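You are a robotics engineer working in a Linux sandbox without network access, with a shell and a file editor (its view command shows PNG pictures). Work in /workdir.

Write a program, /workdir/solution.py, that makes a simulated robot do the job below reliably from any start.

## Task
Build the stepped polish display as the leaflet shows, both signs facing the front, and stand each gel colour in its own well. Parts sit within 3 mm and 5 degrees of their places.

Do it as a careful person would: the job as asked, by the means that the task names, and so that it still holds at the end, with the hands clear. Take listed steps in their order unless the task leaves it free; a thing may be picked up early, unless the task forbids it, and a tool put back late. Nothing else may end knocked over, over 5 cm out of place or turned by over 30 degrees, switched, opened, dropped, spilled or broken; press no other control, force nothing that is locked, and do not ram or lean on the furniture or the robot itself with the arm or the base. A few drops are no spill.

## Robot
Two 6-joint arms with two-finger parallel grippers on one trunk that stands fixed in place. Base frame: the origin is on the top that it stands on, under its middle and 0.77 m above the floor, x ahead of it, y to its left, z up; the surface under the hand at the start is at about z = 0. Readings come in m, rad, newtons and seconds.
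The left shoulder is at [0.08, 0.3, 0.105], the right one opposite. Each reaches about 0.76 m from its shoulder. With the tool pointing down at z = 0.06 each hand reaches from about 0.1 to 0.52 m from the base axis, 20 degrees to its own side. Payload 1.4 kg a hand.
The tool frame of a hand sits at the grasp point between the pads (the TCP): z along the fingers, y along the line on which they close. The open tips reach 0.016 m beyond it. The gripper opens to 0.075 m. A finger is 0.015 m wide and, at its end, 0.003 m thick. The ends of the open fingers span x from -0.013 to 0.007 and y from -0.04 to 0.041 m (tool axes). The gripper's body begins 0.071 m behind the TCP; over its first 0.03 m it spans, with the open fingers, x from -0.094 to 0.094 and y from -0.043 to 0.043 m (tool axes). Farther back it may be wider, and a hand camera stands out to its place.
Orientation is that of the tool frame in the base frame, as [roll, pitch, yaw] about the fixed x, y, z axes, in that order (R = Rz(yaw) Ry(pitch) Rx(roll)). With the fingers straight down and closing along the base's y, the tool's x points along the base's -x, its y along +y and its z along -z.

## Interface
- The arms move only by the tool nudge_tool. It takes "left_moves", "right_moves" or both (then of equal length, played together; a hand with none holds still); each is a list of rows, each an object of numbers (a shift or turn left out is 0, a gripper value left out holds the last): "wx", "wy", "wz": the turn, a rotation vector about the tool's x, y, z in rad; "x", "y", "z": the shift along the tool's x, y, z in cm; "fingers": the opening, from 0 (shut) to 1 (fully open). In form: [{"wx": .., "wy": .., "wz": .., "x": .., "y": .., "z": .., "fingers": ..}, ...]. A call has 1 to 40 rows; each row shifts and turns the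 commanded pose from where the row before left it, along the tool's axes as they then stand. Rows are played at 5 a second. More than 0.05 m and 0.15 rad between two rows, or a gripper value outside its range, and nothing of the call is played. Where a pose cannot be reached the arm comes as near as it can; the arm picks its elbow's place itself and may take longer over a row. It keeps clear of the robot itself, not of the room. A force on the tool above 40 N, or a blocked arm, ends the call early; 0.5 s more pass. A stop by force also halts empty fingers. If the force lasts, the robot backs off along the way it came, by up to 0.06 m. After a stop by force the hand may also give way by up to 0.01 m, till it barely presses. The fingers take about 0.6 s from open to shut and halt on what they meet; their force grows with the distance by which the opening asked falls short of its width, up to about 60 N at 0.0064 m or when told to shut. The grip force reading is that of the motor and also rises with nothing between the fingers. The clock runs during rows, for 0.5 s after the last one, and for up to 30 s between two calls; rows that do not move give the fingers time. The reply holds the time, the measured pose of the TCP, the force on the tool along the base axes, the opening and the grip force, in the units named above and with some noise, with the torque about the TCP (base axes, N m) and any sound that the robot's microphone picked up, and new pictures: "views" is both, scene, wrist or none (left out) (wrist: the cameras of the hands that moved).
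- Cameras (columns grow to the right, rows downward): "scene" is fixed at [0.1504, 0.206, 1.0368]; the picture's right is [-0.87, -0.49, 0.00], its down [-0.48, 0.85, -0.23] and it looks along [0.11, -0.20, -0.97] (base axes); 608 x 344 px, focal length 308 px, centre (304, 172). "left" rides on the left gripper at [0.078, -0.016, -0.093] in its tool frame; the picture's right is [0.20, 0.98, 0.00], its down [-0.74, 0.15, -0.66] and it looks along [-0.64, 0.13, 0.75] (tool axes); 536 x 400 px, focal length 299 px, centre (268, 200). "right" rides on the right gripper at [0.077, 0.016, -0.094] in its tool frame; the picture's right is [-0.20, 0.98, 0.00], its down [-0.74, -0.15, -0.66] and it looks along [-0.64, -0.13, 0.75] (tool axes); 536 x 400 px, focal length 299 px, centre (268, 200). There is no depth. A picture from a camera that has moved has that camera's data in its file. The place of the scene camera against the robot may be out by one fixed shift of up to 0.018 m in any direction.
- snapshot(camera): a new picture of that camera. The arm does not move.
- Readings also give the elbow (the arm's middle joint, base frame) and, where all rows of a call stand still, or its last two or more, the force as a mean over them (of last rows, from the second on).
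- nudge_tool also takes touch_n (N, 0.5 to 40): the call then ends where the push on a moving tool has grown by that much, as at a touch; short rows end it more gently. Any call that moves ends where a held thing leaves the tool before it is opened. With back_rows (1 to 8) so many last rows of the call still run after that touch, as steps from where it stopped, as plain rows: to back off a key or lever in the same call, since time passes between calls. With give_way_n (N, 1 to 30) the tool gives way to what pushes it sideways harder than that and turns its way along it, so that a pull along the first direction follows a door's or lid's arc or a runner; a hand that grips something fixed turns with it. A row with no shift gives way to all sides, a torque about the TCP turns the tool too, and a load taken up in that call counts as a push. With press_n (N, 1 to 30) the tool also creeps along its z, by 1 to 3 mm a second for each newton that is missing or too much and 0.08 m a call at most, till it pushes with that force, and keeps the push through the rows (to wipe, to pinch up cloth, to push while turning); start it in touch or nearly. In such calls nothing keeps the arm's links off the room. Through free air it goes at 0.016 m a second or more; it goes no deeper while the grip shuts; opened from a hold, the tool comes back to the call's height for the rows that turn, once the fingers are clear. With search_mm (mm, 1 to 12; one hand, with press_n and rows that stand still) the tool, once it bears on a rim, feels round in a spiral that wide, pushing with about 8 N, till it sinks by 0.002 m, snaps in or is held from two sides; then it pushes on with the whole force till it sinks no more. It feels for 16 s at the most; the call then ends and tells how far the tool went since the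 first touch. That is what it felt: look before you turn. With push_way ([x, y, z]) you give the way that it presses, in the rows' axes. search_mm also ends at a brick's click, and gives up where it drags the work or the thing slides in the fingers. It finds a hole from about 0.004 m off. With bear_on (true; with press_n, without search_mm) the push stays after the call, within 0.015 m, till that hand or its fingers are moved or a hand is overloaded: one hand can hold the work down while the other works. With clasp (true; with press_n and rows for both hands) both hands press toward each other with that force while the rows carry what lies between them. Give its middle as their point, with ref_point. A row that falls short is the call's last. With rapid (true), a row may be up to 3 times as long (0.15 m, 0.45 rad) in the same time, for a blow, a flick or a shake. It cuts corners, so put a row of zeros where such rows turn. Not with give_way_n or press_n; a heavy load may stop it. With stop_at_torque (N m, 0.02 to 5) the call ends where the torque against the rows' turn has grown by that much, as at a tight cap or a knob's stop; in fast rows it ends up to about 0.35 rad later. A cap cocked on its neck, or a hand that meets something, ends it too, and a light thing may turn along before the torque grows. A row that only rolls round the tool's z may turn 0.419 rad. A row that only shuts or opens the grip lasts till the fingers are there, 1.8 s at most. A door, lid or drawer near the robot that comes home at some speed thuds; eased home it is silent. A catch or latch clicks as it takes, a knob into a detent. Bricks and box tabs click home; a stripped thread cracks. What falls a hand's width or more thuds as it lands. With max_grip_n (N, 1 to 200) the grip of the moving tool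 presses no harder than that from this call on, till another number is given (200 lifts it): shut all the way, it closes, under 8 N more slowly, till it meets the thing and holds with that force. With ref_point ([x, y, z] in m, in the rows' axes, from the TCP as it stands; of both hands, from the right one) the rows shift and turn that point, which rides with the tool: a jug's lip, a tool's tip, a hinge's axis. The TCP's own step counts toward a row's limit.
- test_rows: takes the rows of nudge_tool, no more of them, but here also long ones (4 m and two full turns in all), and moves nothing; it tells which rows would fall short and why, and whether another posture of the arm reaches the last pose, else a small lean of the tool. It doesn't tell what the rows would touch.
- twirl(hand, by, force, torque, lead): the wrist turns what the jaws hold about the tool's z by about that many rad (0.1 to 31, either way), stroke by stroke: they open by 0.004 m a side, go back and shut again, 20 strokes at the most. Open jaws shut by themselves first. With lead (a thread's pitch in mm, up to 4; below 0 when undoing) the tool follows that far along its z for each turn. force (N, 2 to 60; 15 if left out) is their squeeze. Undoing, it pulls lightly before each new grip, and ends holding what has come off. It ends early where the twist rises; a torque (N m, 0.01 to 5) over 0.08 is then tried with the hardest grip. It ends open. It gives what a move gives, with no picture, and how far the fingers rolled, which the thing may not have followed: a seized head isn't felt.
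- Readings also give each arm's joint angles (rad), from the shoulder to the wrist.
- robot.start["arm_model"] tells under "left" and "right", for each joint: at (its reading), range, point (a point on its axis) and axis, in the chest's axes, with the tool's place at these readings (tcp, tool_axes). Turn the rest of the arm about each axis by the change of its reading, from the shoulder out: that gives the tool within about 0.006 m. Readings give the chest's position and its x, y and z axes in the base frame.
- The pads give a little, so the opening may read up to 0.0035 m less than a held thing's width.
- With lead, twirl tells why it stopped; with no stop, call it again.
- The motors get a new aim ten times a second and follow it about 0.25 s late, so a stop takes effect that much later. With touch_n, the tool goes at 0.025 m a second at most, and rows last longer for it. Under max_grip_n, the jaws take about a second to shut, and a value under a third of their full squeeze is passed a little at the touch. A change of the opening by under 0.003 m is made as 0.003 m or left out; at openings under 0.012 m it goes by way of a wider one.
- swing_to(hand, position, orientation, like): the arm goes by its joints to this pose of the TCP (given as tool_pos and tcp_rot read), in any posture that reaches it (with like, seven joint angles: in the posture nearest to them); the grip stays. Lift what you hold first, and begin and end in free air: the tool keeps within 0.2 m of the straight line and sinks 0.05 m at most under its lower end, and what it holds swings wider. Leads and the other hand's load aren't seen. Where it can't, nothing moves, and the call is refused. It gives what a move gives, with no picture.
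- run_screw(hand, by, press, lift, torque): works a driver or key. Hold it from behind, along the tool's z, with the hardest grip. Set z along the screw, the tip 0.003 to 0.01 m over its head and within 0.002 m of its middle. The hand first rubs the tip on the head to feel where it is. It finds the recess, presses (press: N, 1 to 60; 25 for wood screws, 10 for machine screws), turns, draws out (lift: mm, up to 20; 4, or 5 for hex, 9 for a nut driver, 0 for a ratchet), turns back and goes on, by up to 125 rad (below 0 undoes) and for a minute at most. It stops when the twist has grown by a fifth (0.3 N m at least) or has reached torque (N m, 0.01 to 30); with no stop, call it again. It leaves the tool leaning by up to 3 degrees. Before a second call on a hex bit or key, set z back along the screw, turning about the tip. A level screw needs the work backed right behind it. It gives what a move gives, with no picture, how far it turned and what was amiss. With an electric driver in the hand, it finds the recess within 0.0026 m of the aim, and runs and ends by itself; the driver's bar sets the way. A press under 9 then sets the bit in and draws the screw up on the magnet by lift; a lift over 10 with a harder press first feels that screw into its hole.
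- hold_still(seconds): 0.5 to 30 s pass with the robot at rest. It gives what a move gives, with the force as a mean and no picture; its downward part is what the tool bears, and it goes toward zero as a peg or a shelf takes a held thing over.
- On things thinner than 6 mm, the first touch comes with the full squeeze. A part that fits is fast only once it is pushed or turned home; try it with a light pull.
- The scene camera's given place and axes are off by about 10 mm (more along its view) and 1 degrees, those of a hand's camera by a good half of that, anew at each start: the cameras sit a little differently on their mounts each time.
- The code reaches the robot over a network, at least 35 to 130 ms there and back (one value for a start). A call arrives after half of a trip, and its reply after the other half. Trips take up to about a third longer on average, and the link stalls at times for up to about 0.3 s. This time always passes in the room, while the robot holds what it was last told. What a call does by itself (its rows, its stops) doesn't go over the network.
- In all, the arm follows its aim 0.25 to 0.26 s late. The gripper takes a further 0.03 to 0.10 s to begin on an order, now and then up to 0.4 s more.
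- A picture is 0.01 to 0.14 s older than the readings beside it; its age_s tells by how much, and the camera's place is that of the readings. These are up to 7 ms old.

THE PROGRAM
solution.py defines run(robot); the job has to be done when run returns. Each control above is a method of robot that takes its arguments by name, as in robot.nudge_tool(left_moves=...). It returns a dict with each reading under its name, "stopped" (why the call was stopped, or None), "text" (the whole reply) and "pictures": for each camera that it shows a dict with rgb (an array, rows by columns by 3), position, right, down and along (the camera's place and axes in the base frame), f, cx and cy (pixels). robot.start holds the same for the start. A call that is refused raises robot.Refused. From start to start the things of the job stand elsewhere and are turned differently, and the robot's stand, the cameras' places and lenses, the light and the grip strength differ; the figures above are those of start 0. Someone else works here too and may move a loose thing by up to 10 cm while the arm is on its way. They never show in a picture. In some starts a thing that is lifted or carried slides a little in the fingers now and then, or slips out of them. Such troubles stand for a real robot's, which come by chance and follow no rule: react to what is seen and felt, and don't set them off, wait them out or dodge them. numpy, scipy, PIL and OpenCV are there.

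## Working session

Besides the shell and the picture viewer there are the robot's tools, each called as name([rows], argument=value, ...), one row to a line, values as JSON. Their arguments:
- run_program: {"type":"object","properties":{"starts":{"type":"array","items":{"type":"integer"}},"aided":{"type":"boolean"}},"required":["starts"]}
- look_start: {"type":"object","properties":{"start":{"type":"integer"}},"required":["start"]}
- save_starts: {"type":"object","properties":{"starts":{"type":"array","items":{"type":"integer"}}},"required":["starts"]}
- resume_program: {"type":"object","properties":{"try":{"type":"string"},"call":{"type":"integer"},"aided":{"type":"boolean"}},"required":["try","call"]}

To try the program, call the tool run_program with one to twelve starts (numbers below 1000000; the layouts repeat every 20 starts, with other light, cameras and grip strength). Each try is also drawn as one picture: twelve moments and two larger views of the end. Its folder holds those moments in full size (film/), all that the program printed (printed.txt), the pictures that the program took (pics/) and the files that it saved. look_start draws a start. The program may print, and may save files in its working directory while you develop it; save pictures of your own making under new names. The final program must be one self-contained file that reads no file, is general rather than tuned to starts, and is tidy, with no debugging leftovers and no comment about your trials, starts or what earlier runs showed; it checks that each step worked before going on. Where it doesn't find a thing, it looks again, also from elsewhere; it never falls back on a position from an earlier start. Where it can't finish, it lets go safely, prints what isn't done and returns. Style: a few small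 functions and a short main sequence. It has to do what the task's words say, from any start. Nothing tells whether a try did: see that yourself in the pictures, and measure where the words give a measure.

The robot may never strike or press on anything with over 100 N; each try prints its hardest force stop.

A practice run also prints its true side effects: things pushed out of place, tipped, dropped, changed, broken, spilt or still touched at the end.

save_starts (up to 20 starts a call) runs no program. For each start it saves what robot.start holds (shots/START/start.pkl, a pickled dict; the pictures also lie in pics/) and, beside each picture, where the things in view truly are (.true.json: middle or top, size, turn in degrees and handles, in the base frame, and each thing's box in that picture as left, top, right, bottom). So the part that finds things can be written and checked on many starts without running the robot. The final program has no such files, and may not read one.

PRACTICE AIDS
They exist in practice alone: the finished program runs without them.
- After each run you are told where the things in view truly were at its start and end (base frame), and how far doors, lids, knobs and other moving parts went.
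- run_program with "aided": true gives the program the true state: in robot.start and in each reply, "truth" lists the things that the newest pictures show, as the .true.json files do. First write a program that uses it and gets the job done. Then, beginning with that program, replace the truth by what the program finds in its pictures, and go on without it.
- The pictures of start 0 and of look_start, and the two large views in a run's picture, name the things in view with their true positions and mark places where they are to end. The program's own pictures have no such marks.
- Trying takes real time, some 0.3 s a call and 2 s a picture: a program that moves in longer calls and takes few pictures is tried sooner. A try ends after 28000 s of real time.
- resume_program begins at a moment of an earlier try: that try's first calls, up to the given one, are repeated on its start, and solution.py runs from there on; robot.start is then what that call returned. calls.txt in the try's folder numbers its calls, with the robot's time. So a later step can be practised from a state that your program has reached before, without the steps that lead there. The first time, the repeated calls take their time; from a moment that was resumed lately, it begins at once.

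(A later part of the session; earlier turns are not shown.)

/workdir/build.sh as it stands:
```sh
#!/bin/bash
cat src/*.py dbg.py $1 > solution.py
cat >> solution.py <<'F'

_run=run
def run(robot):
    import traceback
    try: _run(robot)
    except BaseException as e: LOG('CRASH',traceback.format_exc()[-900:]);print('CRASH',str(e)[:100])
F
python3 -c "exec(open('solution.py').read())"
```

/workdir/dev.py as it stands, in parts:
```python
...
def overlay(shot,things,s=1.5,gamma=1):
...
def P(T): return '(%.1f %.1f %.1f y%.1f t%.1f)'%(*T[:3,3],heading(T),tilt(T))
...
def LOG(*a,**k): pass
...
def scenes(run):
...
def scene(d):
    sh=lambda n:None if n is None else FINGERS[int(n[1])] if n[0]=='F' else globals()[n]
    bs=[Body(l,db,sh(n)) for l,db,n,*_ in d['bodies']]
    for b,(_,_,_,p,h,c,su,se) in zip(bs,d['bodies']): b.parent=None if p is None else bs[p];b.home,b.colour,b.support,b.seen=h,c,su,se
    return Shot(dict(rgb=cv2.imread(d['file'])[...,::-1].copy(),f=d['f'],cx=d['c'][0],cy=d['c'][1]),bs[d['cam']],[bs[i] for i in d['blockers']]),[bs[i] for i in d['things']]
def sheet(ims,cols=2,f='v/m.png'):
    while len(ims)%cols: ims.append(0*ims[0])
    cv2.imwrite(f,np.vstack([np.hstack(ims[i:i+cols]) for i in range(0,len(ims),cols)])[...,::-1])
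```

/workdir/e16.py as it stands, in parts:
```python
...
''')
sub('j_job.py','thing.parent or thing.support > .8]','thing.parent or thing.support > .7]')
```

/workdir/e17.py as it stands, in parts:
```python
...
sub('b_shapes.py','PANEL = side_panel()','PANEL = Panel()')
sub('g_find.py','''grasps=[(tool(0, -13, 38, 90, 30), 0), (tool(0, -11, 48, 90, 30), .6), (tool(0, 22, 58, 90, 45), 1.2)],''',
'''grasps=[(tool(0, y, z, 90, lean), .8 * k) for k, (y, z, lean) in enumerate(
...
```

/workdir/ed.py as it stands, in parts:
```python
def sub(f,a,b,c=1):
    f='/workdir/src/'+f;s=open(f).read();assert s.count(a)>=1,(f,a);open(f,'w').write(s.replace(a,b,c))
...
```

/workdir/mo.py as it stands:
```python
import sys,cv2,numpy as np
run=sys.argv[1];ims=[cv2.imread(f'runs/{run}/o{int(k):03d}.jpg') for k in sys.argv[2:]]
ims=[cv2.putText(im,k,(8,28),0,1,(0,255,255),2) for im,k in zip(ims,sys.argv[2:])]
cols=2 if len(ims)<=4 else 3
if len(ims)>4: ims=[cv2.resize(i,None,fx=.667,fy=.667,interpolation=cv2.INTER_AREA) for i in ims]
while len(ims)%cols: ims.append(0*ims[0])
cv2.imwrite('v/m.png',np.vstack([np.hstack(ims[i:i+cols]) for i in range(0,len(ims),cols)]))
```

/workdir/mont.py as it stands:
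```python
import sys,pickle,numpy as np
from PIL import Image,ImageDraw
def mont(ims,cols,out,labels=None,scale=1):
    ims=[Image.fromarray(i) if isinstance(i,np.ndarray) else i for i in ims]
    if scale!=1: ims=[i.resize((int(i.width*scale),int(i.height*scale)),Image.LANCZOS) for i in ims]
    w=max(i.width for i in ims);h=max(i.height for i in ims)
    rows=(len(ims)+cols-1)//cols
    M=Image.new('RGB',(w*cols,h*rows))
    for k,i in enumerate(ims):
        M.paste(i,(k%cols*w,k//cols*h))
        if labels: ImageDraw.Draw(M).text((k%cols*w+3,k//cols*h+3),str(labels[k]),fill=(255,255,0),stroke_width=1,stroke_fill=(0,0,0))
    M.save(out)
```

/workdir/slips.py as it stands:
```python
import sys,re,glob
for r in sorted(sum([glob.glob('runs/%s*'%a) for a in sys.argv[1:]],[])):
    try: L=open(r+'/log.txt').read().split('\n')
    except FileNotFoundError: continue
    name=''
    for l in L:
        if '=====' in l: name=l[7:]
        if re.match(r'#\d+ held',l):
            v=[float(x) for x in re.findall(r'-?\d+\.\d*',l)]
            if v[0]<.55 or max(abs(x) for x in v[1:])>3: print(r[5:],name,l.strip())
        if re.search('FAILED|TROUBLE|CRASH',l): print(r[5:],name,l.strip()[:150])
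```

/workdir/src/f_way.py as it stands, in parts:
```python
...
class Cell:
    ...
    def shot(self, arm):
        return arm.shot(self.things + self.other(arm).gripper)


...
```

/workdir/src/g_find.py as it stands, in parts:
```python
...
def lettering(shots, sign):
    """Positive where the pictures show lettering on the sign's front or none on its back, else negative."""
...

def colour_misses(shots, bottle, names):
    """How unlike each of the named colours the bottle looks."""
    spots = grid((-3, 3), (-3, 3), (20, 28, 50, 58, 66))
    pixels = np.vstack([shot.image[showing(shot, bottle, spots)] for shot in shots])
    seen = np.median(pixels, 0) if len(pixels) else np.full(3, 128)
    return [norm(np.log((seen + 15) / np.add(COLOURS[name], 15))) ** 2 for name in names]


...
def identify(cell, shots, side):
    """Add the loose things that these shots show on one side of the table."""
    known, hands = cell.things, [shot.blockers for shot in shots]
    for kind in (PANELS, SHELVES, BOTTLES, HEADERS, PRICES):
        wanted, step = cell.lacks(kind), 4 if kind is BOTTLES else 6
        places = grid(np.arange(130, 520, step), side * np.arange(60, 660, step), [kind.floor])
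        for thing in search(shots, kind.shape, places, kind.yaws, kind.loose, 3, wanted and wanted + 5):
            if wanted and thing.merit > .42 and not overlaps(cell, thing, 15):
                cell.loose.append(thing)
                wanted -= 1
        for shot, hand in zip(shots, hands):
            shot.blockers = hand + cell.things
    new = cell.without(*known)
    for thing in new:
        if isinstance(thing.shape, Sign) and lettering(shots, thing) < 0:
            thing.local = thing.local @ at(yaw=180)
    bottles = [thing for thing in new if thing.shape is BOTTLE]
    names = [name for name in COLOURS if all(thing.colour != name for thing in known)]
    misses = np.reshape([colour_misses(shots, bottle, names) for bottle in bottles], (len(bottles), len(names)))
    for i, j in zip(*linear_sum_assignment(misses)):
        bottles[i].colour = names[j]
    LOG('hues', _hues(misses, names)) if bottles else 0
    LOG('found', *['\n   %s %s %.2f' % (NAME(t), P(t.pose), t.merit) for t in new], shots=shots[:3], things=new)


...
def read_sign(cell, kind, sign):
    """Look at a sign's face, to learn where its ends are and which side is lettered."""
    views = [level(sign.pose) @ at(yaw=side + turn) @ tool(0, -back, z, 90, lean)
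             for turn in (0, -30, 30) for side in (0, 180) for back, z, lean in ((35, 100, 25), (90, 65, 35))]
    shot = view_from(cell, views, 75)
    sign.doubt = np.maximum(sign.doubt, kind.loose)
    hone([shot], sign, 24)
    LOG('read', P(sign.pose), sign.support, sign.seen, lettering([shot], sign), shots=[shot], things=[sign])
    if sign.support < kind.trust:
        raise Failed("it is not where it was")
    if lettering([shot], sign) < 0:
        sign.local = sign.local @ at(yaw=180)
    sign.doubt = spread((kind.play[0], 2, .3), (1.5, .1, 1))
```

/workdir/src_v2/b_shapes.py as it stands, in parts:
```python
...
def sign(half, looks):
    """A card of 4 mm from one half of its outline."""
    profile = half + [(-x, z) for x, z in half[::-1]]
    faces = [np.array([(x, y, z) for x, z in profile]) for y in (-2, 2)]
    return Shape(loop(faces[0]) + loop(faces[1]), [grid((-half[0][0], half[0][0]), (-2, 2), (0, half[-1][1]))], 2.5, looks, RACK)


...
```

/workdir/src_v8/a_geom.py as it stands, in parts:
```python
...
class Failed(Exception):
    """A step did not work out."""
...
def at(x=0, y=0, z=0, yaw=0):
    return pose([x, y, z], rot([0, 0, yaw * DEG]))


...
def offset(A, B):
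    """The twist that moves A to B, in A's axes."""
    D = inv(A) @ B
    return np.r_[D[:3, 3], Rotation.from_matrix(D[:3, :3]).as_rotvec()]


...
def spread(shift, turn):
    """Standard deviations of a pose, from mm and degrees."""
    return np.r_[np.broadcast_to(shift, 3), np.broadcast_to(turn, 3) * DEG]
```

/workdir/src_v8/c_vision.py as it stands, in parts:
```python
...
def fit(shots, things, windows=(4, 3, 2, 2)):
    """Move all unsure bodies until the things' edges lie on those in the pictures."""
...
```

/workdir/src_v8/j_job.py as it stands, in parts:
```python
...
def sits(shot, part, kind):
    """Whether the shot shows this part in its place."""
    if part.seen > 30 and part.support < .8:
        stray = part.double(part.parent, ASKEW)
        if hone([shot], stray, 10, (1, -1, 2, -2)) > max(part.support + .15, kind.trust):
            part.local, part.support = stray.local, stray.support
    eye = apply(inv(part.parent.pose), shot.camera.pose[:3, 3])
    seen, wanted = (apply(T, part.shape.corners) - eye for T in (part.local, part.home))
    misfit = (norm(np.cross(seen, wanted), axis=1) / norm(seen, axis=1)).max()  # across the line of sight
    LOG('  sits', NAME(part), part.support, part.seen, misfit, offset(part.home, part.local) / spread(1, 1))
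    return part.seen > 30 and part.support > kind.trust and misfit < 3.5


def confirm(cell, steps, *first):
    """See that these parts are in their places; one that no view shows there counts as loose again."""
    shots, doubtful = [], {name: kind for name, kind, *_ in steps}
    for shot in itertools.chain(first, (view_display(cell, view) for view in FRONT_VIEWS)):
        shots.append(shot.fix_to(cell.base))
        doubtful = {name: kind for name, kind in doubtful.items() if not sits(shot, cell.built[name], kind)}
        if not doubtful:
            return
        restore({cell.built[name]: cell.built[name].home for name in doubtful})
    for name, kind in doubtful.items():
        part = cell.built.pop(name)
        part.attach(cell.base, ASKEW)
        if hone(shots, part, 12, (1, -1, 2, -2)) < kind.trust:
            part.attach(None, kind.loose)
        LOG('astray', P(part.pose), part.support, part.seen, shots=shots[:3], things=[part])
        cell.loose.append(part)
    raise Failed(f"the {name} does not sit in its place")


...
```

```bash
cd /workdir; cat > e18.py <<'F'
from ed import *
sub('g_find.py','''def colour_misses(''','''def face_about(shots, thing):
    """If this is a sign with its lettering on what was taken for its back, turn its pose round."""
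    if isinstance(thing.shape, Sign) and lettering(shots, thing) < 0:
        thing.local = thing.local @ at(yaw=180)


def colour_misses(''')
sub('g_find.py','''        if isinstance(thing.shape, Sign) and lettering(shots, thing) < 0:
            thing.local = thing.local @ at(yaw=180)
    bottles''','''        face_about(shots, thing)
    bottles''')
sub('g_find.py','''    if sign.support < kind.trust:
        raise Failed("it is not where it was")
    if lettering([shot], sign) < 0:
        sign.local = sign.local @ at(yaw=180)
''','''    if sign.support < kind.trust or abs(lettering([shot], sign)) < .15:
        raise Failed("the sign cannot be read where it was")
    face_about([shot], sign)
''')
sub('j_job.py','''    return part.seen > 30 and part.support > kind.trust and misfit < 3.5
''','''    facing = not isinstance(part.shape, Sign) or lettering([shot], part) > .08
    LOG('  facing', lettering([shot], part)) if isinstance(part.shape, Sign) else 0
    return part.seen > 30 and part.support > kind.trust and misfit < 3.5 and facing
''')
sub('j_job.py','''        LOG('astray',''','''        face_about(shots, part)
        LOG('astray',''')
F
python3 e18.py; cat > rd2.py <<'F'
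from dev import *
import os
for run in sorted(os.listdir('runs')):
    if not os.path.exists(f'runs/{run}/scenes.pkl') or int(run[:3])<44: continue
    for k,d in scenes(run).items():
        if d['text']=='read' and d['file']:
            shot,(t,)=scene(d)
            if abs(lettering([shot],t))<.3: print(run,k,lettering([shot],t),t.support,t.seen,P(t.pose));sheet([overlay(shot,[t])],1)
F
OMP_NUM_THREADS=1 python3 rd2.py
cat > hd2.py <<'F'
from dev import *
import os
out=[]
for run in sorted(os.listdir('runs')):
    if not os.path.exists(f'runs/{run}/scenes.pkl') or int(run[:3])<48: continue
    for k,d in scenes(run).items():
        if d['text'] in('held','reach') and d['file'] and d['bodies'][d['things'][0]][2]=='PANEL' and not(run=='049_start41' and k>10):
            shot,(t,)=scene(d);was=t.pose;rel=inv(shot.camera.pose)@was;s0=t.support
            for i in range(3): fit([shot],[t])
            out.append((d['text'],run,k,s0,t.support,offset(rel,inv(shot.camera.pose)@t.pose)/spread(1,1)))
for n in('held','reach'):
    r=[x for x in out if x[0]==n];D=np.array([x[5] for x in r]);print(n,len(r),'support old',np.percentile([x[3] for x in r],(0,5,50)),'new',np.percentile([x[4] for x in r],(0,5,50)));print(D.mean(0),D.std(0),abs(D).max(0))
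    print([(x[1],x[2],round(x[3],2),round(x[4],2)) for x in sorted(r,key=lambda x:x[4])[:4]])
F
OMP_NUM_THREADS=1 timeout 500 python3 hd2.py
```

```text
045_start27 104 0 0.9166666666666666 24 (190.2 7.1 -6.7 y-83.0 t7.6)
held 117 support old [0.7  0.83 0.9 ] new [0.71 0.77 0.88]
[-0.02 -0.35  0.23 -0.07 -0.   -0.04] [0.05 0.55 0.3  0.37 0.05 0.06] [0.14 2.02 1.23 1.26 0.14 0.2 ]
[('049_start41', 10, np.float64(0.78), np.float64(0.71)), ('049_start46', 35, np.float64(0.86), np.float64(0.72)), ('049_start46', 31, np.float64(0.85), np.float64(0.72)), ('049_start46', 29, np.float64(0.86), np.float64(0.73))]
reach 64 support old [0.73 0.77 0.88] new [0.75 0.77 0.89]
[-0.02 -0.25  0.12 -0.06 -0.   -0.01] [0.07 0.56 0.18 0.27 0.09 0.08] [0.36 2.8  1.05 1.28 0.66 0.63]
[('049_start41', 7, np.float64(0.77), np.float64(0.75)), ('049_start44', 21, np.float64(0.76), np.float64(0.77)), ('048_start9', 13, np.float64(0.77), np.float64(0.77)), ('048_start9', 6, np.float64(0.73), np.float64(0.77))]
```

```bash
cd /workdir; ./build.sh empty.py
```

```text
(no output)
```

run_program(starts=[41,42,44,46,50,51,52,53])

```text
start 41: the program ran to its end; ended at 992 s after 808 calls; force stops 0; side effects: none; picture: runs/051_start41/film.png
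truly, at the start (base frame, m): display base middle [0.22, -0.035, 0.008], turned 84.0 degrees; header sign middle [0.239, -0.575, 0.029], turned -165.0 degrees; price sign middle [0.38, 0.257, 0.022], turned -89.0 degrees; bottle shelf middle [0.175, 0.255, 0.02], turned -88.0 degrees; bottle shelf middle [0.248, 0.253, 0.02], turned -90.0 degrees; bottle shelf middle [0.321, 0.252, 0.02], turned -88.0 degrees; side panel middle [0.233, -0.524, 0.087], turned -75.0 degrees; side panel middle [0.22, -0.476, 0.087], turned -75.0 degrees; pink gel polish middle [0.307, -0.307, 0.04], turned -88.0 degrees; red gel polish middle [0.193, -0.37, 0.04], turned -88.0 degrees; orange gel polish middle [0.363, -0.247, 0.04], turned -88.0 degrees; yellow gel polish middle [0.249, -0.31, 0.04], turned -88.0 degrees; green gel polish middle [0.36, -0.375, 0.04], turned -15.0 degrees; teal gel polish middle [0.189, -0.254, 0.04], turned -88.0 degrees; blue gel polish middle [0.251, -0.368, 0.04], turned -88.0 degrees; purple gel polish middle [0.365, -0.305, 0.04], turned -88.0 degrees
truly, at the end (base frame, m): display base middle [0.254, -0.041, 0.008], turned -90.0 degrees; header sign middle [0.332, -0.04, 0.166], turned -90.0 degrees; price sign middle [0.167, -0.041, 0.024], turned -90.0 degrees; bottle shelf middle [0.206, -0.04, 0.034], turned -90.0 degrees; bottle shelf middle [0.251, -0.041, 0.059], turned -90.0 degrees; bottle shelf middle [0.298, -0.04, 0.084], turned -90.0 degrees; side panel middle [0.263, -0.135, 0.088], turned -90.0 degrees; side panel middle [0.263, 0.055, 0.088], turned -90.0 degrees; pink gel polish middle [0.206, 0.023, 0.066], turned -72.0 degrees; red gel polish middle [0.206, -0.019, 0.066], turned -88.0 degrees; orange gel polish middle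 [0.206, -0.061, 0.066], turned -102.0 degrees; yellow gel polish middle [0.205, -0.104, 0.066], turned -57.0 degrees; green gel polish middle [0.251, 0.023, 0.091], turned 0.0 degrees; teal gel polish middle [0.251, -0.02, 0.091], turned -73.0 degrees; blue gel polish middle [0.251, -0.062, 0.091], turned -87.0 degrees; purple gel polish middle [0.25, -0.104, 0.091], turned -88.0 degrees
The display is finished.

start 42: the program ran to its end; ended at 1227 s after 947 calls; force stops 0; side effects: none; picture: runs/051_start42/film.png
truly, at the start (base frame, m): display base middle [0.289, 0.034, 0.008], turned -88.0 degrees; header sign middle [0.237, -0.473, 0.029], turned 179.0 degrees; price sign middle [0.379, 0.34, 0.022], turned -94.0 degrees; bottle shelf middle [0.175, 0.358, 0.02], turned -93.0 degrees; bottle shelf middle [0.248, 0.35, 0.02], turned -95.0 degrees; bottle shelf middle [0.32, 0.341, 0.02], turned -94.0 degrees; side panel middle [0.245, -0.423, 0.087], turned -91.0 degrees; side panel middle [0.246, -0.373, 0.087], turned -91.0 degrees; pink gel polish middle [0.304, -0.214, 0.04], turned -90.0 degrees; red gel polish middle [0.188, -0.272, 0.04], turned -90.0 degrees; orange gel polish middle [0.377, -0.16, 0.04], turned 147.0 degrees; yellow gel polish middle [0.246, -0.214, 0.04], turned -90.0 degrees; green gel polish middle [0.362, -0.272, 0.04], turned -90.0 degrees; teal gel polish middle [0.188, -0.156, 0.04], turned -90.0 degrees; blue gel polish middle [0.246, -0.272, 0.04], turned -90.0 degrees; purple gel polish middle [0.362, -0.214, 0.04], turned -90.0 degrees
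truly, at the end (base frame, m): display base middle [0.254, 0.034, 0.008], turned -90.0 degrees; header sign middle [0.332, 0.033, 0.166], turned -90.0 degrees; price sign middle [0.167, 0.035, 0.024], turned -90.0 degrees; bottle shelf middle [0.206, 0.034, 0.034], turned 89.0 degrees; bottle shelf middle [0.251, 0.034, 0.059], turned 89.0 degrees; bottle shelf middle [0.297, 0.033, 0.084], turned 90.0 degrees; side panel middle [0.263, 0.129, 0.088], turned -90.0 degrees; side panel middle [0.262, -0.061, 0.088], turned -90.0 degrees; pink gel polish middle [0.207, 0.096, 0.066], turned -91.0 degrees; red gel polish middle [0.205, 0.054, 0.066], turned -46.0 degrees; orange gel polish middle [0.206, 0.012, 0.066], turned 116.0 degrees; yellow gel polish middle [0.204, -0.028, 0.066], turned -106.0 degrees; green gel polish middle [0.253, 0.097, 0.091], turned -76.0 degrees; teal gel polish middle [0.251, 0.054, 0.091], turned -120.0 degrees; blue gel polish middle [0.25, 0.013, 0.091], turned -76.0 degrees; purple gel polish middle [0.25, -0.03, 0.091], turned -105.0 degrees
The display is finished.

start 44: the program ran to its end; ended at 1224 s after 920 calls; force stops 0; side effects: none; picture: runs/051_start44/film.png
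truly, at the start (base frame, m): display base middle [0.252, -0.009, 0.008], turned -162.0 degrees; header sign middle [0.335, -0.5, 0.029], turned 179.0 degrees; price sign middle [0.43, 0.291, 0.022], turned -88.0 degrees; bottle shelf middle [0.225, 0.287, 0.02], turned -87.0 degrees; bottle shelf middle [0.298, 0.286, 0.02], turned -89.0 degrees; bottle shelf middle [0.365, 0.349, 0.02], turned -89.0 degrees; side panel middle [0.344, -0.45, 0.087], turned -91.0 degrees; side panel middle [0.345, -0.4, 0.087], turned -91.0 degrees; pink gel polish middle [0.354, -0.264, 0.04], turned -90.0 degrees; red gel polish middle [0.238, -0.322, 0.04], turned -90.0 degrees; orange gel polish middle [0.412, -0.206, 0.04], turned -90.0 degrees; yellow gel polish middle [0.296, -0.264, 0.04], turned -90.0 degrees; green gel polish middle [0.412, -0.322, 0.04], turned -90.0 degrees; teal gel polish middle [0.25, -0.198, 0.04], turned 158.0 degrees; blue gel polish middle [0.296, -0.322, 0.04], turned -90.0 degrees; purple gel polish middle [0.412, -0.264, 0.04], turned -90.0 degrees
truly, at the end (base frame, m): display base middle [0.25, -0.002, 0.008], turned -90.0 degrees; header sign middle [0.328, -0.002, 0.166], turned -90.0 degrees; price sign middle [0.163, -0.001, 0.024], turned -90.0 degrees; bottle shelf middle [0.202, -0.001, 0.034], turned -90.0 degrees; bottle shelf middle [0.248, -0.002, 0.059], turned -90.0 degrees; bottle shelf middle [0.293, -0.002, 0.084], turned 90.0 degrees; side panel middle [0.258, -0.097, 0.088], turned -90.0 degrees; side panel middle [0.259, 0.093, 0.088], turned -90.0 degrees; pink gel polish middle [0.203, 0.061, 0.066], turned -76.0 degrees; red gel polish middle [0.202, 0.019, 0.066], turned -45.0 degrees; orange gel polish middle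 [0.203, -0.023, 0.066], turned -106.0 degrees; yellow gel polish middle [0.201, -0.064, 0.066], turned -105.0 degrees; green gel polish middle [0.247, 0.061, 0.091], turned -90.0 degrees; teal gel polish middle [0.247, 0.019, 0.091], turned 128.0 degrees; blue gel polish middle [0.247, -0.022, 0.091], turned -91.0 degrees; purple gel polish middle [0.248, -0.064, 0.091], turned -90.0 degrees
The display is finished.

start 46: the program ran to its end; ended at 1158 s after 953 calls; force stops 0; side effects: none; picture: runs/051_start46/film.png
truly, at the start (base frame, m): display base middle [0.219, 0.047, 0.008], turned -70.0 degrees; header sign middle [0.268, -0.481, 0.029], turned -166.0 degrees; price sign middle [0.381, 0.356, 0.022], turned -86.0 degrees; bottle shelf middle [0.176, 0.345, 0.02], turned -85.0 degrees; bottle shelf middle [0.249, 0.347, 0.02], turned -87.0 degrees; bottle shelf middle [0.322, 0.349, 0.02], turned -86.0 degrees; side panel middle [0.264, -0.43, 0.087], turned -76.0 degrees; side panel middle [0.252, -0.382, 0.087], turned -76.0 degrees; pink gel polish middle [0.304, -0.214, 0.04], turned -90.0 degrees; red gel polish middle [0.188, -0.272, 0.04], turned -90.0 degrees; orange gel polish middle [0.362, -0.156, 0.04], turned -90.0 degrees; yellow gel polish middle [0.246, -0.214, 0.04], turned -90.0 degrees; green gel polish middle [0.354, -0.27, 0.04], turned -86.0 degrees; teal gel polish middle [0.188, -0.156, 0.04], turned -90.0 degrees; blue gel polish middle [0.246, -0.272, 0.04], turned -90.0 degrees; purple gel polish middle [0.347, -0.207, 0.04], turned 171.0 degrees
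truly, at the end (base frame, m): display base middle [0.255, 0.032, 0.008], turned -90.0 degrees; header sign middle [0.332, 0.032, 0.166], turned -90.0 degrees; price sign middle [0.168, 0.033, 0.024], turned -90.0 degrees; bottle shelf middle [0.206, 0.033, 0.034], turned 89.0 degrees; bottle shelf middle [0.252, 0.032, 0.059], turned 90.0 degrees; bottle shelf middle [0.298, 0.032, 0.084], turned 90.0 degrees; side panel middle [0.263, -0.062, 0.088], turned -90.0 degrees; side panel middle [0.264, 0.128, 0.088], turned -90.0 degrees; pink gel polish middle [0.208, 0.097, 0.066], turned -91.0 degrees; red gel polish middle [0.206, 0.053, 0.066], turned -45.0 degrees; orange gel polish middle [0.206, 0.013, 0.066], turned -106.0 degrees; yellow gel polish middle [0.205, -0.031, 0.066], turned -91.0 degrees; green gel polish middle [0.252, 0.094, 0.091], turned -86.0 degrees; teal gel polish middle [0.251, 0.052, 0.091], turned -120.0 degrees; blue gel polish middle [0.252, 0.011, 0.091], turned -75.0 degrees; purple gel polish middle [0.252, -0.03, 0.091], turned 156.0 degrees
The display is finished.

start 50: the program ran to its end; ended at 1263 s after 1061 calls; force stops 0; side effects: none; picture: runs/051_start50/film.png
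truly, at the start (base frame, m): display base middle [0.293, 0.039, 0.008], turned -80.0 degrees; header sign middle [0.282, -0.462, 0.029], turned 179.0 degrees; price sign middle [0.381, 0.318, 0.022], turned -89.0 degrees; bottle shelf middle [0.176, 0.319, 0.02], turned -88.0 degrees; bottle shelf middle [0.249, 0.317, 0.02], turned -90.0 degrees; bottle shelf middle [0.322, 0.314, 0.02], turned -89.0 degrees; side panel middle [0.291, -0.412, 0.087], turned -91.0 degrees; side panel middle [0.292, -0.362, 0.087], turned -91.0 degrees; pink gel polish middle [0.313, -0.225, 0.04], turned 7.0 degrees; red gel polish middle [0.188, -0.272, 0.04], turned -90.0 degrees; orange gel polish middle [0.356, -0.167, 0.04], turned -173.0 degrees; yellow gel polish middle [0.246, -0.214, 0.04], turned -90.0 degrees; green gel polish middle [0.362, -0.272, 0.04], turned -90.0 degrees; teal gel polish middle [0.188, -0.156, 0.04], turned -90.0 degrees; blue gel polish middle [0.24, -0.259, 0.04], turned 104.0 degrees; purple gel polish middle [0.362, -0.214, 0.04], turned -90.0 degrees
truly, at the end (base frame, m): display base middle [0.255, 0.031, 0.008], turned -90.0 degrees; header sign middle [0.332, 0.031, 0.166], turned -90.0 degrees; price sign middle [0.168, 0.032, 0.024], turned -90.0 degrees; bottle shelf middle [0.206, 0.032, 0.034], turned 90.0 degrees; bottle shelf middle [0.252, 0.031, 0.059], turned 90.0 degrees; bottle shelf middle [0.298, 0.031, 0.084], turned 89.0 degrees; side panel middle [0.262, -0.064, 0.088], turned -90.0 degrees; side panel middle [0.264, 0.126, 0.088], turned -90.0 degrees; pink gel polish middle [0.207, 0.094, 0.066], turned 6.0 degrees; red gel polish middle [0.206, 0.053, 0.066], turned -45.0 degrees; orange gel polish middle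 [0.206, 0.011, 0.066], turned 157.0 degrees; yellow gel polish middle [0.206, -0.031, 0.066], turned -105.0 degrees; green gel polish middle [0.252, 0.093, 0.091], turned -91.0 degrees; teal gel polish middle [0.251, 0.053, 0.091], turned -121.0 degrees; blue gel polish middle [0.252, 0.011, 0.091], turned 119.0 degrees; purple gel polish middle [0.251, -0.031, 0.091], turned -105.0 degrees
The display is finished.

start 51: the program ran to its end; ended at 946 s after 614 calls; force stops 0; side effects: none; picture: runs/051_start51/film.png
truly, at the start (base frame, m): display base middle [0.287, -0.016, 0.008], turned 83.0 degrees; header sign middle [0.304, -0.5, 0.029], turned 180.0 degrees; price sign middle [0.433, 0.267, 0.022], turned -91.0 degrees; bottle shelf middle [0.228, 0.274, 0.02], turned -90.0 degrees; bottle shelf middle [0.301, 0.27, 0.02], turned -92.0 degrees; bottle shelf middle [0.374, 0.265, 0.02], turned -91.0 degrees; side panel middle [0.312, -0.45, 0.087], turned -90.0 degrees; side panel middle [0.312, -0.4, 0.087], turned -90.0 degrees; pink gel polish middle [0.354, -0.264, 0.04], turned -90.0 degrees; red gel polish middle [0.238, -0.322, 0.04], turned -90.0 degrees; orange gel polish middle [0.413, -0.193, 0.04], turned -177.0 degrees; yellow gel polish middle [0.296, -0.264, 0.04], turned -90.0 degrees; green gel polish middle [0.422, -0.339, 0.04], turned -66.0 degrees; teal gel polish middle [0.245, -0.212, 0.04], turned 85.0 degrees; blue gel polish middle [0.296, -0.322, 0.04], turned -90.0 degrees; purple gel polish middle [0.428, -0.254, 0.04], turned -164.0 degrees
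truly, at the end (base frame, m): display base middle [0.256, -0.016, 0.008], turned -89.0 degrees; header sign middle [0.265, -0.068, 0.083], turned -89.0 degrees; price sign middle [0.433, 0.267, 0.022], turned -91.0 degrees; bottle shelf middle [0.208, -0.017, 0.034], turned -89.0 degrees; bottle shelf middle [0.254, -0.016, 0.059], turned -89.0 degrees; bottle shelf middle [0.3, -0.016, 0.084], turned -89.0 degrees; side panel middle [0.266, -0.112, 0.089], turned -89.0 degrees; side panel middle [0.264, 0.078, 0.089], turned -89.0 degrees; pink gel polish middle [0.354, -0.264, 0.04], turned -90.0 degrees; red gel polish middle [0.238, -0.322, 0.04], turned -90.0 degrees; orange gel polish middle [0.413, -0.193, 0.04], turned -177.0 degrees; yellow gel polish middle [0.296, -0.264, 0.04], turned -90.0 degrees; green gel polish middle [0.422, -0.339, 0.04], turned -66.0 degrees; teal gel polish middle [0.245, -0.212, 0.04], turned 85.0 degrees; blue gel polish middle [0.296, -0.322, 0.04], turned -90.0 degrees; purple gel polish middle [0.428, -0.254, 0.04], turned -164.0 degrees
Stopped, because a part was not found standing anywhere. Not done: header sign, price sign, white, grey, brown, black, green, teal, blue, purple, pink, red, orange, yellow

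start 52: the program ran to its end; ended at 1197 s after 975 calls; force stops 0; side effects: none; picture: runs/051_start52/film.png
truly, at the start (base frame, m): display base middle [0.248, 0.031, 0.008], turned 91.0 degrees; header sign middle [0.3, -0.479, 0.029], turned -177.0 degrees; price sign middle [0.439, 0.315, 0.022], turned -87.0 degrees; bottle shelf middle [0.234, 0.307, 0.02], turned -86.0 degrees; bottle shelf middle [0.307, 0.308, 0.02], turned -88.0 degrees; bottle shelf middle [0.38, 0.309, 0.02], turned -87.0 degrees; side panel middle [0.306, -0.429, 0.087], turned -87.0 degrees; side panel middle [0.303, -0.379, 0.087], turned -87.0 degrees; pink gel polish middle [0.354, -0.214, 0.04], turned -90.0 degrees; red gel polish middle [0.238, -0.272, 0.04], turned -90.0 degrees; orange gel polish middle [0.423, -0.149, 0.04], turned -61.0 degrees; yellow gel polish middle [0.296, -0.214, 0.04], turned -90.0 degrees; green gel polish middle [0.412, -0.272, 0.04], turned -90.0 degrees; teal gel polish middle [0.238, -0.156, 0.04], turned -90.0 degrees; blue gel polish middle [0.296, -0.272, 0.04], turned -90.0 degrees; purple gel polish middle [0.412, -0.214, 0.04], turned -90.0 degrees
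truly, at the end (base frame, m): display base middle [0.255, 0.03, 0.008], turned -90.0 degrees; header sign middle [0.332, 0.031, 0.166], turned -90.0 degrees; price sign middle [0.168, 0.03, 0.024], turned -90.0 degrees; bottle shelf middle [0.206, 0.031, 0.034], turned -90.0 degrees; bottle shelf middle [0.252, 0.03, 0.059], turned 90.0 degrees; bottle shelf middle [0.298, 0.03, 0.084], turned -90.0 degrees; side panel middle [0.263, -0.065, 0.088], turned -90.0 degrees; side panel middle [0.263, 0.126, 0.088], turned -90.0 degrees; pink gel polish middle [0.208, 0.094, 0.066], turned -91.0 degrees; red gel polish middle [0.207, 0.052, 0.066], turned -61.0 degrees; orange gel polish middle [0.207, 0.009, 0.066], turned -67.0 degrees; yellow gel polish middle [0.207, -0.032, 0.066], turned -91.0 degrees; green gel polish middle [0.252, 0.093, 0.091], turned -76.0 degrees; teal gel polish middle [0.252, 0.051, 0.091], turned -135.0 degrees; blue gel polish middle [0.252, 0.01, 0.091], turned -91.0 degrees; purple gel polish middle [0.252, -0.033, 0.091], turned -105.0 degrees
The display is finished.

start 53: the program ran to its end; ended at 1156 s after 872 calls; force stops 0; side effects: none; picture: runs/051_start53/film.png
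truly, at the start (base frame, m): display base middle [0.278, -0.051, 0.008], turned -85.0 degrees; header sign middle [0.257, -0.548, 0.029], turned -179.0 degrees; price sign middle [0.432, 0.225, 0.022], turned -93.0 degrees; bottle shelf middle [0.227, 0.237, 0.02], turned -92.0 degrees; bottle shelf middle [0.3, 0.231, 0.02], turned -94.0 degrees; bottle shelf middle [0.373, 0.224, 0.02], turned -92.0 degrees; side panel middle [0.264, -0.498, 0.087], turned -89.0 degrees; side panel middle [0.263, -0.448, 0.087], turned -89.0 degrees; pink gel polish middle [0.354, -0.314, 0.04], turned -90.0 degrees; red gel polish middle [0.224, -0.372, 0.04], turned 125.0 degrees; orange gel polish middle [0.404, -0.237, 0.04], turned 112.0 degrees; yellow gel polish middle [0.296, -0.314, 0.04], turned -90.0 degrees; green gel polish middle [0.412, -0.372, 0.04], turned -90.0 degrees; teal gel polish middle [0.238, -0.256, 0.04], turned -90.0 degrees; blue gel polish middle [0.296, -0.372, 0.04], turned -90.0 degrees; purple gel polish middle [0.412, -0.314, 0.04], turned -90.0 degrees
truly, at the end (base frame, m): display base middle [0.256, -0.035, 0.008], turned -90.0 degrees; header sign middle [0.333, -0.035, 0.166], turned -91.0 degrees; price sign middle [0.169, -0.035, 0.024], turned -90.0 degrees; bottle shelf middle [0.207, -0.034, 0.034], turned -91.0 degrees; bottle shelf middle [0.253, -0.035, 0.059], turned -91.0 degrees; bottle shelf middle [0.299, -0.035, 0.084], turned -91.0 degrees; side panel middle [0.263, -0.13, 0.088], turned -90.0 degrees; side panel middle [0.265, 0.06, 0.088], turned -90.0 degrees; pink gel polish middle [0.206, 0.028, 0.066], turned -76.0 degrees; red gel polish middle [0.206, -0.014, 0.066], turned 169.0 degrees; orange gel polish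 middle [0.205, -0.055, 0.066], turned 96.0 degrees; yellow gel polish middle [0.205, -0.097, 0.066], turned -75.0 degrees; green gel polish middle [0.252, 0.028, 0.091], turned -75.0 degrees; teal gel polish middle [0.252, -0.014, 0.091], turned -76.0 degrees; blue gel polish middle [0.252, -0.056, 0.091], turned -76.0 degrees; purple gel polish middle [0.251, -0.097, 0.091], turned -90.0 degrees
The display is finished.
```

```bash
cd /workdir; python3 slips.py 051 | cut -c1-200; grep -h -E '^ (go|  via|TEST)|CRASH' runs/051*/log.txt | cut -c1-150; grep -h facing runs/051*/log.txt | awk '{printf "%s ",$2}'
```

```text
051_start42 left side panel #8 held 0.84 175 [-0.29 -0.02 -0.43 -0.03 -4.08  0.04]
051_start42 left side panel FAILED complete the left side panel does not sit in its place
051_start42 front shelf #40 held 0.97 191 [ 0.92 -0.02 -3.11 -0.    0.07  0.04]
051_start42 header sign #68 held 0.9 129 [-0.    0.02  5.79 -0.01 -0.01 -0.07]
051_start44 left side panel FAILED complete the left side panel does not sit in its place
051_start44 header sign #67 held 0.79 123 [ 0.    0.17  3.49  0.18 -0.78 -0.07]
051_start46 right side panel FAILED complete the right side panel does not sit in its place
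051_start46 header sign #74 held 0.89 103 [-0.   -0.05  5.07 -0.27  0.38  0.16]
051_start50 left side panel FAILED complete the left side panel does not sit in its place
051_start50 right side panel #31 held 0.83 166 [-0.85  0.05 -0.87 -0.01 -4.52  0.07]
051_start50 front shelf #42 held 0.94 177 [-0.8  -0.1   0.51  0.01 -4.96 -0.22]
051_start50 header sign #145 held 0.96 114 [ 0.    0.04 -4.81 -0.14  3.51  0.05]
051_start51 front shelf TROUBLE left stopped in row 3 (left hand): the held thing left the tool; the commanded pose is now the measured one (231.0 268.2 67.8 y86.6 t178.4) (2
051_start51 front shelf FAILED complete the left arm did not get there: stopped in row 3 (left hand): the held thing left the tool; the commanded pose is now the measured one
051_start51 header sign #60 held 0.82 113 [ 0.    0.17  3.97  0.2  -0.25 -0.01]
051_start51 header sign #62 held 0.85 119 [-0.   -0.02 -6.12 -0.13  1.13  0.04]
051_start51 header sign FAILED complete the header sign does not sit in its place
051_start52 front shelf #25 held 0.97 181 [ 0.14  0.05 -5.15  0.    0.79 -0.04]
051_start52 middle shelf #34 held 0.96 184 [ 0.8  -0.03 -3.91 -0.01  0.05 -0.01]
051_start53  FAILED turn_base it is not where it was
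051_start53 header sign #64 held 0.89 109 [-0.   -0.02  5.32 -0.12 -0.21  0.04]
051_start53 price sign #76 held 0.31 49 [0.59 0.11 0.   0.08 0.   0.08]
 go right (252.4 55.9 72.5 y179.6 t149.7) (221.0 -528.7 92.0 y-164.8 t150.0) 2.4
 go right (229.8 -418.6 73.5 y179.1 t150.3) (250.6 127.8 74.1 y179.8 t149.4) 6.97
 go left (176.7 354.5 64.7 y-92.8 t179.6) (197.3 34.8 80.6 y89.5 t180.0) 0.88
 go left (174.4 367.5 63.1 y-85.3 t179.4) (201.4 11.6 81.0 y89.9 t179.7) 0.93
 go left (171.2 360.4 63.9 y-88.8 t168.3) (199.9 -9.8 80.8 y89.6 t168.3) 3.86
 TEST right hand would fall short: row 7 (row 7: the arm would meet the robot's body; short by 0.013 m and 0.0 rad; no clear posture reaches the last 
 go right (301.9 -30.4 172.5 y178.9 t145.7) (362.5 -270.7 113.5 y180.0 t152.0) 0.22
 go right (253.4 126.9 76.5 y178.6 t149.8) (289.4 -431.2 91.9 y-177.9 t150.0) 1.27
 go left (303.8 305.9 60.8 y-87.9 t178.5) (245.2 31.4 106.4 y89.6 t179.9) 0.98
 go right (254.2 60.6 67.1 y179.2 t149.3) (251.4 -497.5 92.0 y-179.0 t150.0) 2.02
-0.02 0.75 0.03 0 0.26 0.74 0 0.27 -0.04 0.84 0.02 0 0.3 0.8 0 0.32 -0.03 0.71 0.0 0 0.16 0.73 0 0.16 -0.03 0.68 0.02 0 0.23 0.69 0 0.23 -0.05 0.76 -0.01 0 0.19 0.77 0 0.22 -0.02 -0.23 0 0 -0.03 0.76 0.04 0 0.24 0.73 0 0.25 -0.02 0.79 0.05 0 0.25 0.78 0 0.25 
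```

```bash
cd /workdir; grep -A62 -m1 '===== header' runs/051_start51/log.txt | cut -c1-170
```

```text
 ===== header sign
 chose right -3.0 (307.9 -467.3 104.0 y90.3 t155.0)
#57 read (306.9 -504.3 3.9 y180.0 t0.2) 0.91 266 0.99
 chose right 3.15 (306.9 -504.2 49.9 y-179.9 t155.0)
#58 reach (306.9 -504.1 3.9 y-179.7 t0.4) 0.94 127
#59 reach (306.9 -503.3 3.9 y-179.8 t1.3) 0.9 140
   over [ -6.52  -0.29 -13.86   0.15   0.05  -0.07]
   down [-0.05 -0.12 -0.47  0.22 -0.06 -0.17]
 take 3.2 [ 0.86 -0.02  0.97 -0.48 -0.   -0.26]
#60 held 0.82 113 [ 0.    0.17  3.97  0.2  -0.25 -0.01]
#61 held 0.74 98 [ 0.    0.06 -0.31  0.06 -0.16  0.02]
 chose right -2.27 (333.9 -14.9 182.1 y-89.4 t154.6)
#62 held 0.85 119 [-0.   -0.02 -6.12 -0.13  1.13  0.04]
#63 held 0.86 112 [-0.   -0.02  0.34 -0.08  0.46  0.04]
#64 align [0.6, 0.96, 0.0, 1.0, 0.95, 1.0, 0.91]
#65 watch [ 0.66  1.3   0.26  0.    0.09 -0.03] [0.94, 0.84, 0.93, 0.0, 0.97, 0.98, 0.97]
    is [-1.19 -0.4  43.08 -0.48  2.02  0.07]
#66 held 0.87 110 [-0.    0.02 -0.05  0.02  0.29  0.13]
#67 align [1.0, 0.9, 0.0, 1.0, 0.98, 1.0, 0.89]
#68 watch [ 1.81  0.94 -0.07  0.   -0.57 -0.14] [0.96, 0.86, 0.93, 0.0, 0.97, 0.97, 0.98]
    is [-8.46  6.96 40.27  2.09  0.03  0.2 ]
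     peck 1 30 [ 3.29 -7.24  1.5 ] [-0.01 -4.  ] [1.1 1.7 1.8]
#69 held 0.89 111 [-0.    0.04 -0.19  0.    0.24  0.07]
#70 align [1.0, 0.92, 0.0, 1.0, 0.96, 1.0, 0.99]
#71 watch [ 0.8  -0.48  0.48 -0.   -0.57 -0.03] [0.92, 0.89, 0.95, 0.0, 0.98, 0.97, 0.99]
       seen [ 4.56 -9.71  0.6 ]
     peck 1 30 [ 2.34 -6.69 -6.03] [ 0.46 -4.  ] [ 0.2  1.5 -0.5]
     peck -1 30 [ 15.41 -17.4   -0.26] [ 2.35 -4.01] [1.  2.7 1. ]
#72 held 0.97 115 [-0.    0.03  0.2  -0.01  0.39  0.06]
#73 align [0.97, 0.0, 0.0, 0.99, 0.98, 1.0, 0.97]
#74 watch [ 2.83  1.03 -0.28  0.   -0.72  0.04] [0.96, 0.83, 0.95, 0.0, 0.99, 0.98, 0.94]
       seen [ 18.81 -18.81  -1.29]
     peck -1 30 [ 9.25 -8.62  1.14] [ 2.72 -4.01] [0.3 1.2 0.9]
     peck -1 30 [ 6.36 -8.2   0.77] [ 2.28 -4.01] [ 0.6  0.3 -0.1]
#75 held 0.96 115 [ 0.    0.03  0.03 -0.01  0.04  0.07]
#76 align [0.97, 1.0, 0.0, 0.97, 0.96, 1.0, 0.95]
#77 watch [ 1.8   0.32 -0.33 -0.01 -0.79 -0.27] [0.91, 0.92, 0.98, 0.0, 0.98, 0.96, 0.87]
       seen [ 7.22 -5.58  0.79]
     peck -1 30 [ 7.71 -8.53  1.43] [ 1.82 -4.  ] [0.5 1.  0.4]
     peck -1 30 [ 7.32 -7.19  1.02] [ 3.34 -4.01] [-0.5  0.9  1.8]
#78 held 0.97 115 [-0.    0.02  0.18 -0.03  0.46  0.05]
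#79 align [0.98, 0.9, 0.0, 0.95, 0.96, 1.0, 0.96]
#80 watch [ 3.22  1.12 -0.76 -0.   -1.17 -0.19] [0.9, 0.87, 0.98, 0.0, 0.99, 0.96, 0.83]
       seen [ 8.3  -6.96  0.7 ]
     peck -1 30 [ 3.75 -5.06  1.09] [ 1.4 -4. ] [0.3 1.  2.9]
     peck -1 30 [ 5.64 -6.22  0.81] [ 2.67 -4.01] [-0.4 -0.4 -0.7]
#81 held 0.93 115 [ 0.    0.02  0.15 -0.02  0.17  0.02]
#82 align [0.94, 0.88, 0.0, 0.95, 0.98, 1.0, 0.95]
#83 watch [ 3.44  1.71 -1.42 -0.01 -1.04 -0.39] [0.89, 0.87, 0.98, 0.0, 0.98, 0.97, 0.84]
       seen [ 7.76 -5.43  0.66]
     peck -1 30 [10.77 -8.38  1.17] [ 2.96 -4.01] [2.7 1.9 3.8]
     peck -1 30 [ 7.65 -6.03  0.72] [ 1.01 -4.  ] [0.3 0.3 1.7]
#84 held 0.95 114 [-0.    0.03 -0.06  0.    0.16  0.05]
#85 align [0.9, 0.88, 0.0, 0.93, 0.96, 0.99, 0.95]
#86 watch [ 2.2   0.48 -0.88 -0.01 -1.18 -0.39] [0.75, 0.94, 0.99, 0.0, 0.99, 0.97, 0.91]
       seen [ 7.43 -5.48  0.73]
     peck -1 30 [10.06 -7.09  1.71] [ 3.74 -4.01] [1.5 0.2 2.8]
     peck -1 30 [  6.28 -11.88  -5.18] [ 1.67 -4.  ] [ 0.8  0.2 -0.8]
     peck 1 20 [ 13.97 -12.78  -9.49] [0. 0.] [0.4 0.2 0.5]
     peck -1 20 [ 14.65 -26.67  -2.93] [ -0.03 -12.74] [0.9 0.9 0.3]
     peck 1 10 [ 14.71 -36.56 -10.57] [ -0.06 -24.58] [ 0.7  0.3 -0.9]
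     peck -1 10 [ 28.44 -48.54  -2.54] [ 14.71 -36.56] [ 0.7  0.3 -0.2]
   push [ 43.06 -58.25 -10.25] [ 42.83 -62.19  -2.01] [-0.5 -0.7 -2.2]
```

```bash
cd /workdir; python3 - <<'F'
from dev import *
S=scenes('051_start51')
for k in range(62,76): print(k,S[k]['text'],S[k]['file'].split('/')[-1])
F
ls runs/051_start51; sed -n 1,3p runs/051_start51/calls.txt | cut -c1-300; python3 mo.py 051_start51 64 65 67 68 70 71
```

```text
62 held 430_right.png
63 held 431_right.png
64 align 431_right.png
65 watch 434_left.png
66 held 438_right.png
67 align 438_right.png
68 watch 439_left.png
69 held 444_right.png
70 align 444_right.png
71 watch 445_left.png
72 held 450_right.png
73 align 450_right.png
74 watch 451_left.png
75 held 455_right.png
calls.txt
film
film.png
log.txt
o001.jpg
o002.jpg
o003.jpg
o004.jpg
o005.jpg
o006.jpg
o007.jpg
o008.jpg
o009.jpg
o010.jpg
o011.jpg
o012.jpg
o013.jpg
o014.jpg
o015.jpg
o016.jpg
o017.jpg
o018.jpg
o019.jpg
o020.jpg
o021.jpg
o022.jpg
o023.jpg
o024.jpg
o025.jpg
o026.jpg
o027.jpg
o028.jpg
o029.jpg
o030.jpg
o031.jpg
o032.jpg
o033.jpg
o034.jpg
o035.jpg
o036.jpg
o037.jpg
o038.jpg
o039.jpg
o040.jpg
o041.jpg
o042.jpg
o043.jpg
o044.jpg
o045.jpg
o046.jpg
o047.jpg
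o048.jpg
o049.jpg
o050.jpg
o051.jpg
o052.jpg
o053.jpg
o054.jpg
o055.jpg
o056.jpg
o057.jpg
o058.jpg
o059.jpg
o060.jpg
o061.jpg
o062.jpg
o063.jpg
o064.jpg
o065.jpg
o066.jpg
o067.jpg
o068.jpg
o069.jpg
o070.jpg
o071.jpg
o072.jpg
o073.jpg
o074.jpg
o075.jpg
o076.jpg
o077.jpg
o078.jpg
o079.jpg
o080.jpg
o081.jpg
o082.jpg
o083.jpg
o084.jpg
o085.jpg
o086.jpg
o087.jpg
o088.jpg
o089.jpg
o090.jpg
o091.jpg
o092.jpg
o093.jpg
o094.jpg
o095.jpg
o096.jpg
o097.jpg
o098.jpg
o099.jpg
o100.jpg
pics
printed.txt
scenes.pkl
solution.py
sums.pkl
1 2.6 s nudge_tool
2 5.1 s nudge_tool
3 7.5 s nudge_tool
```

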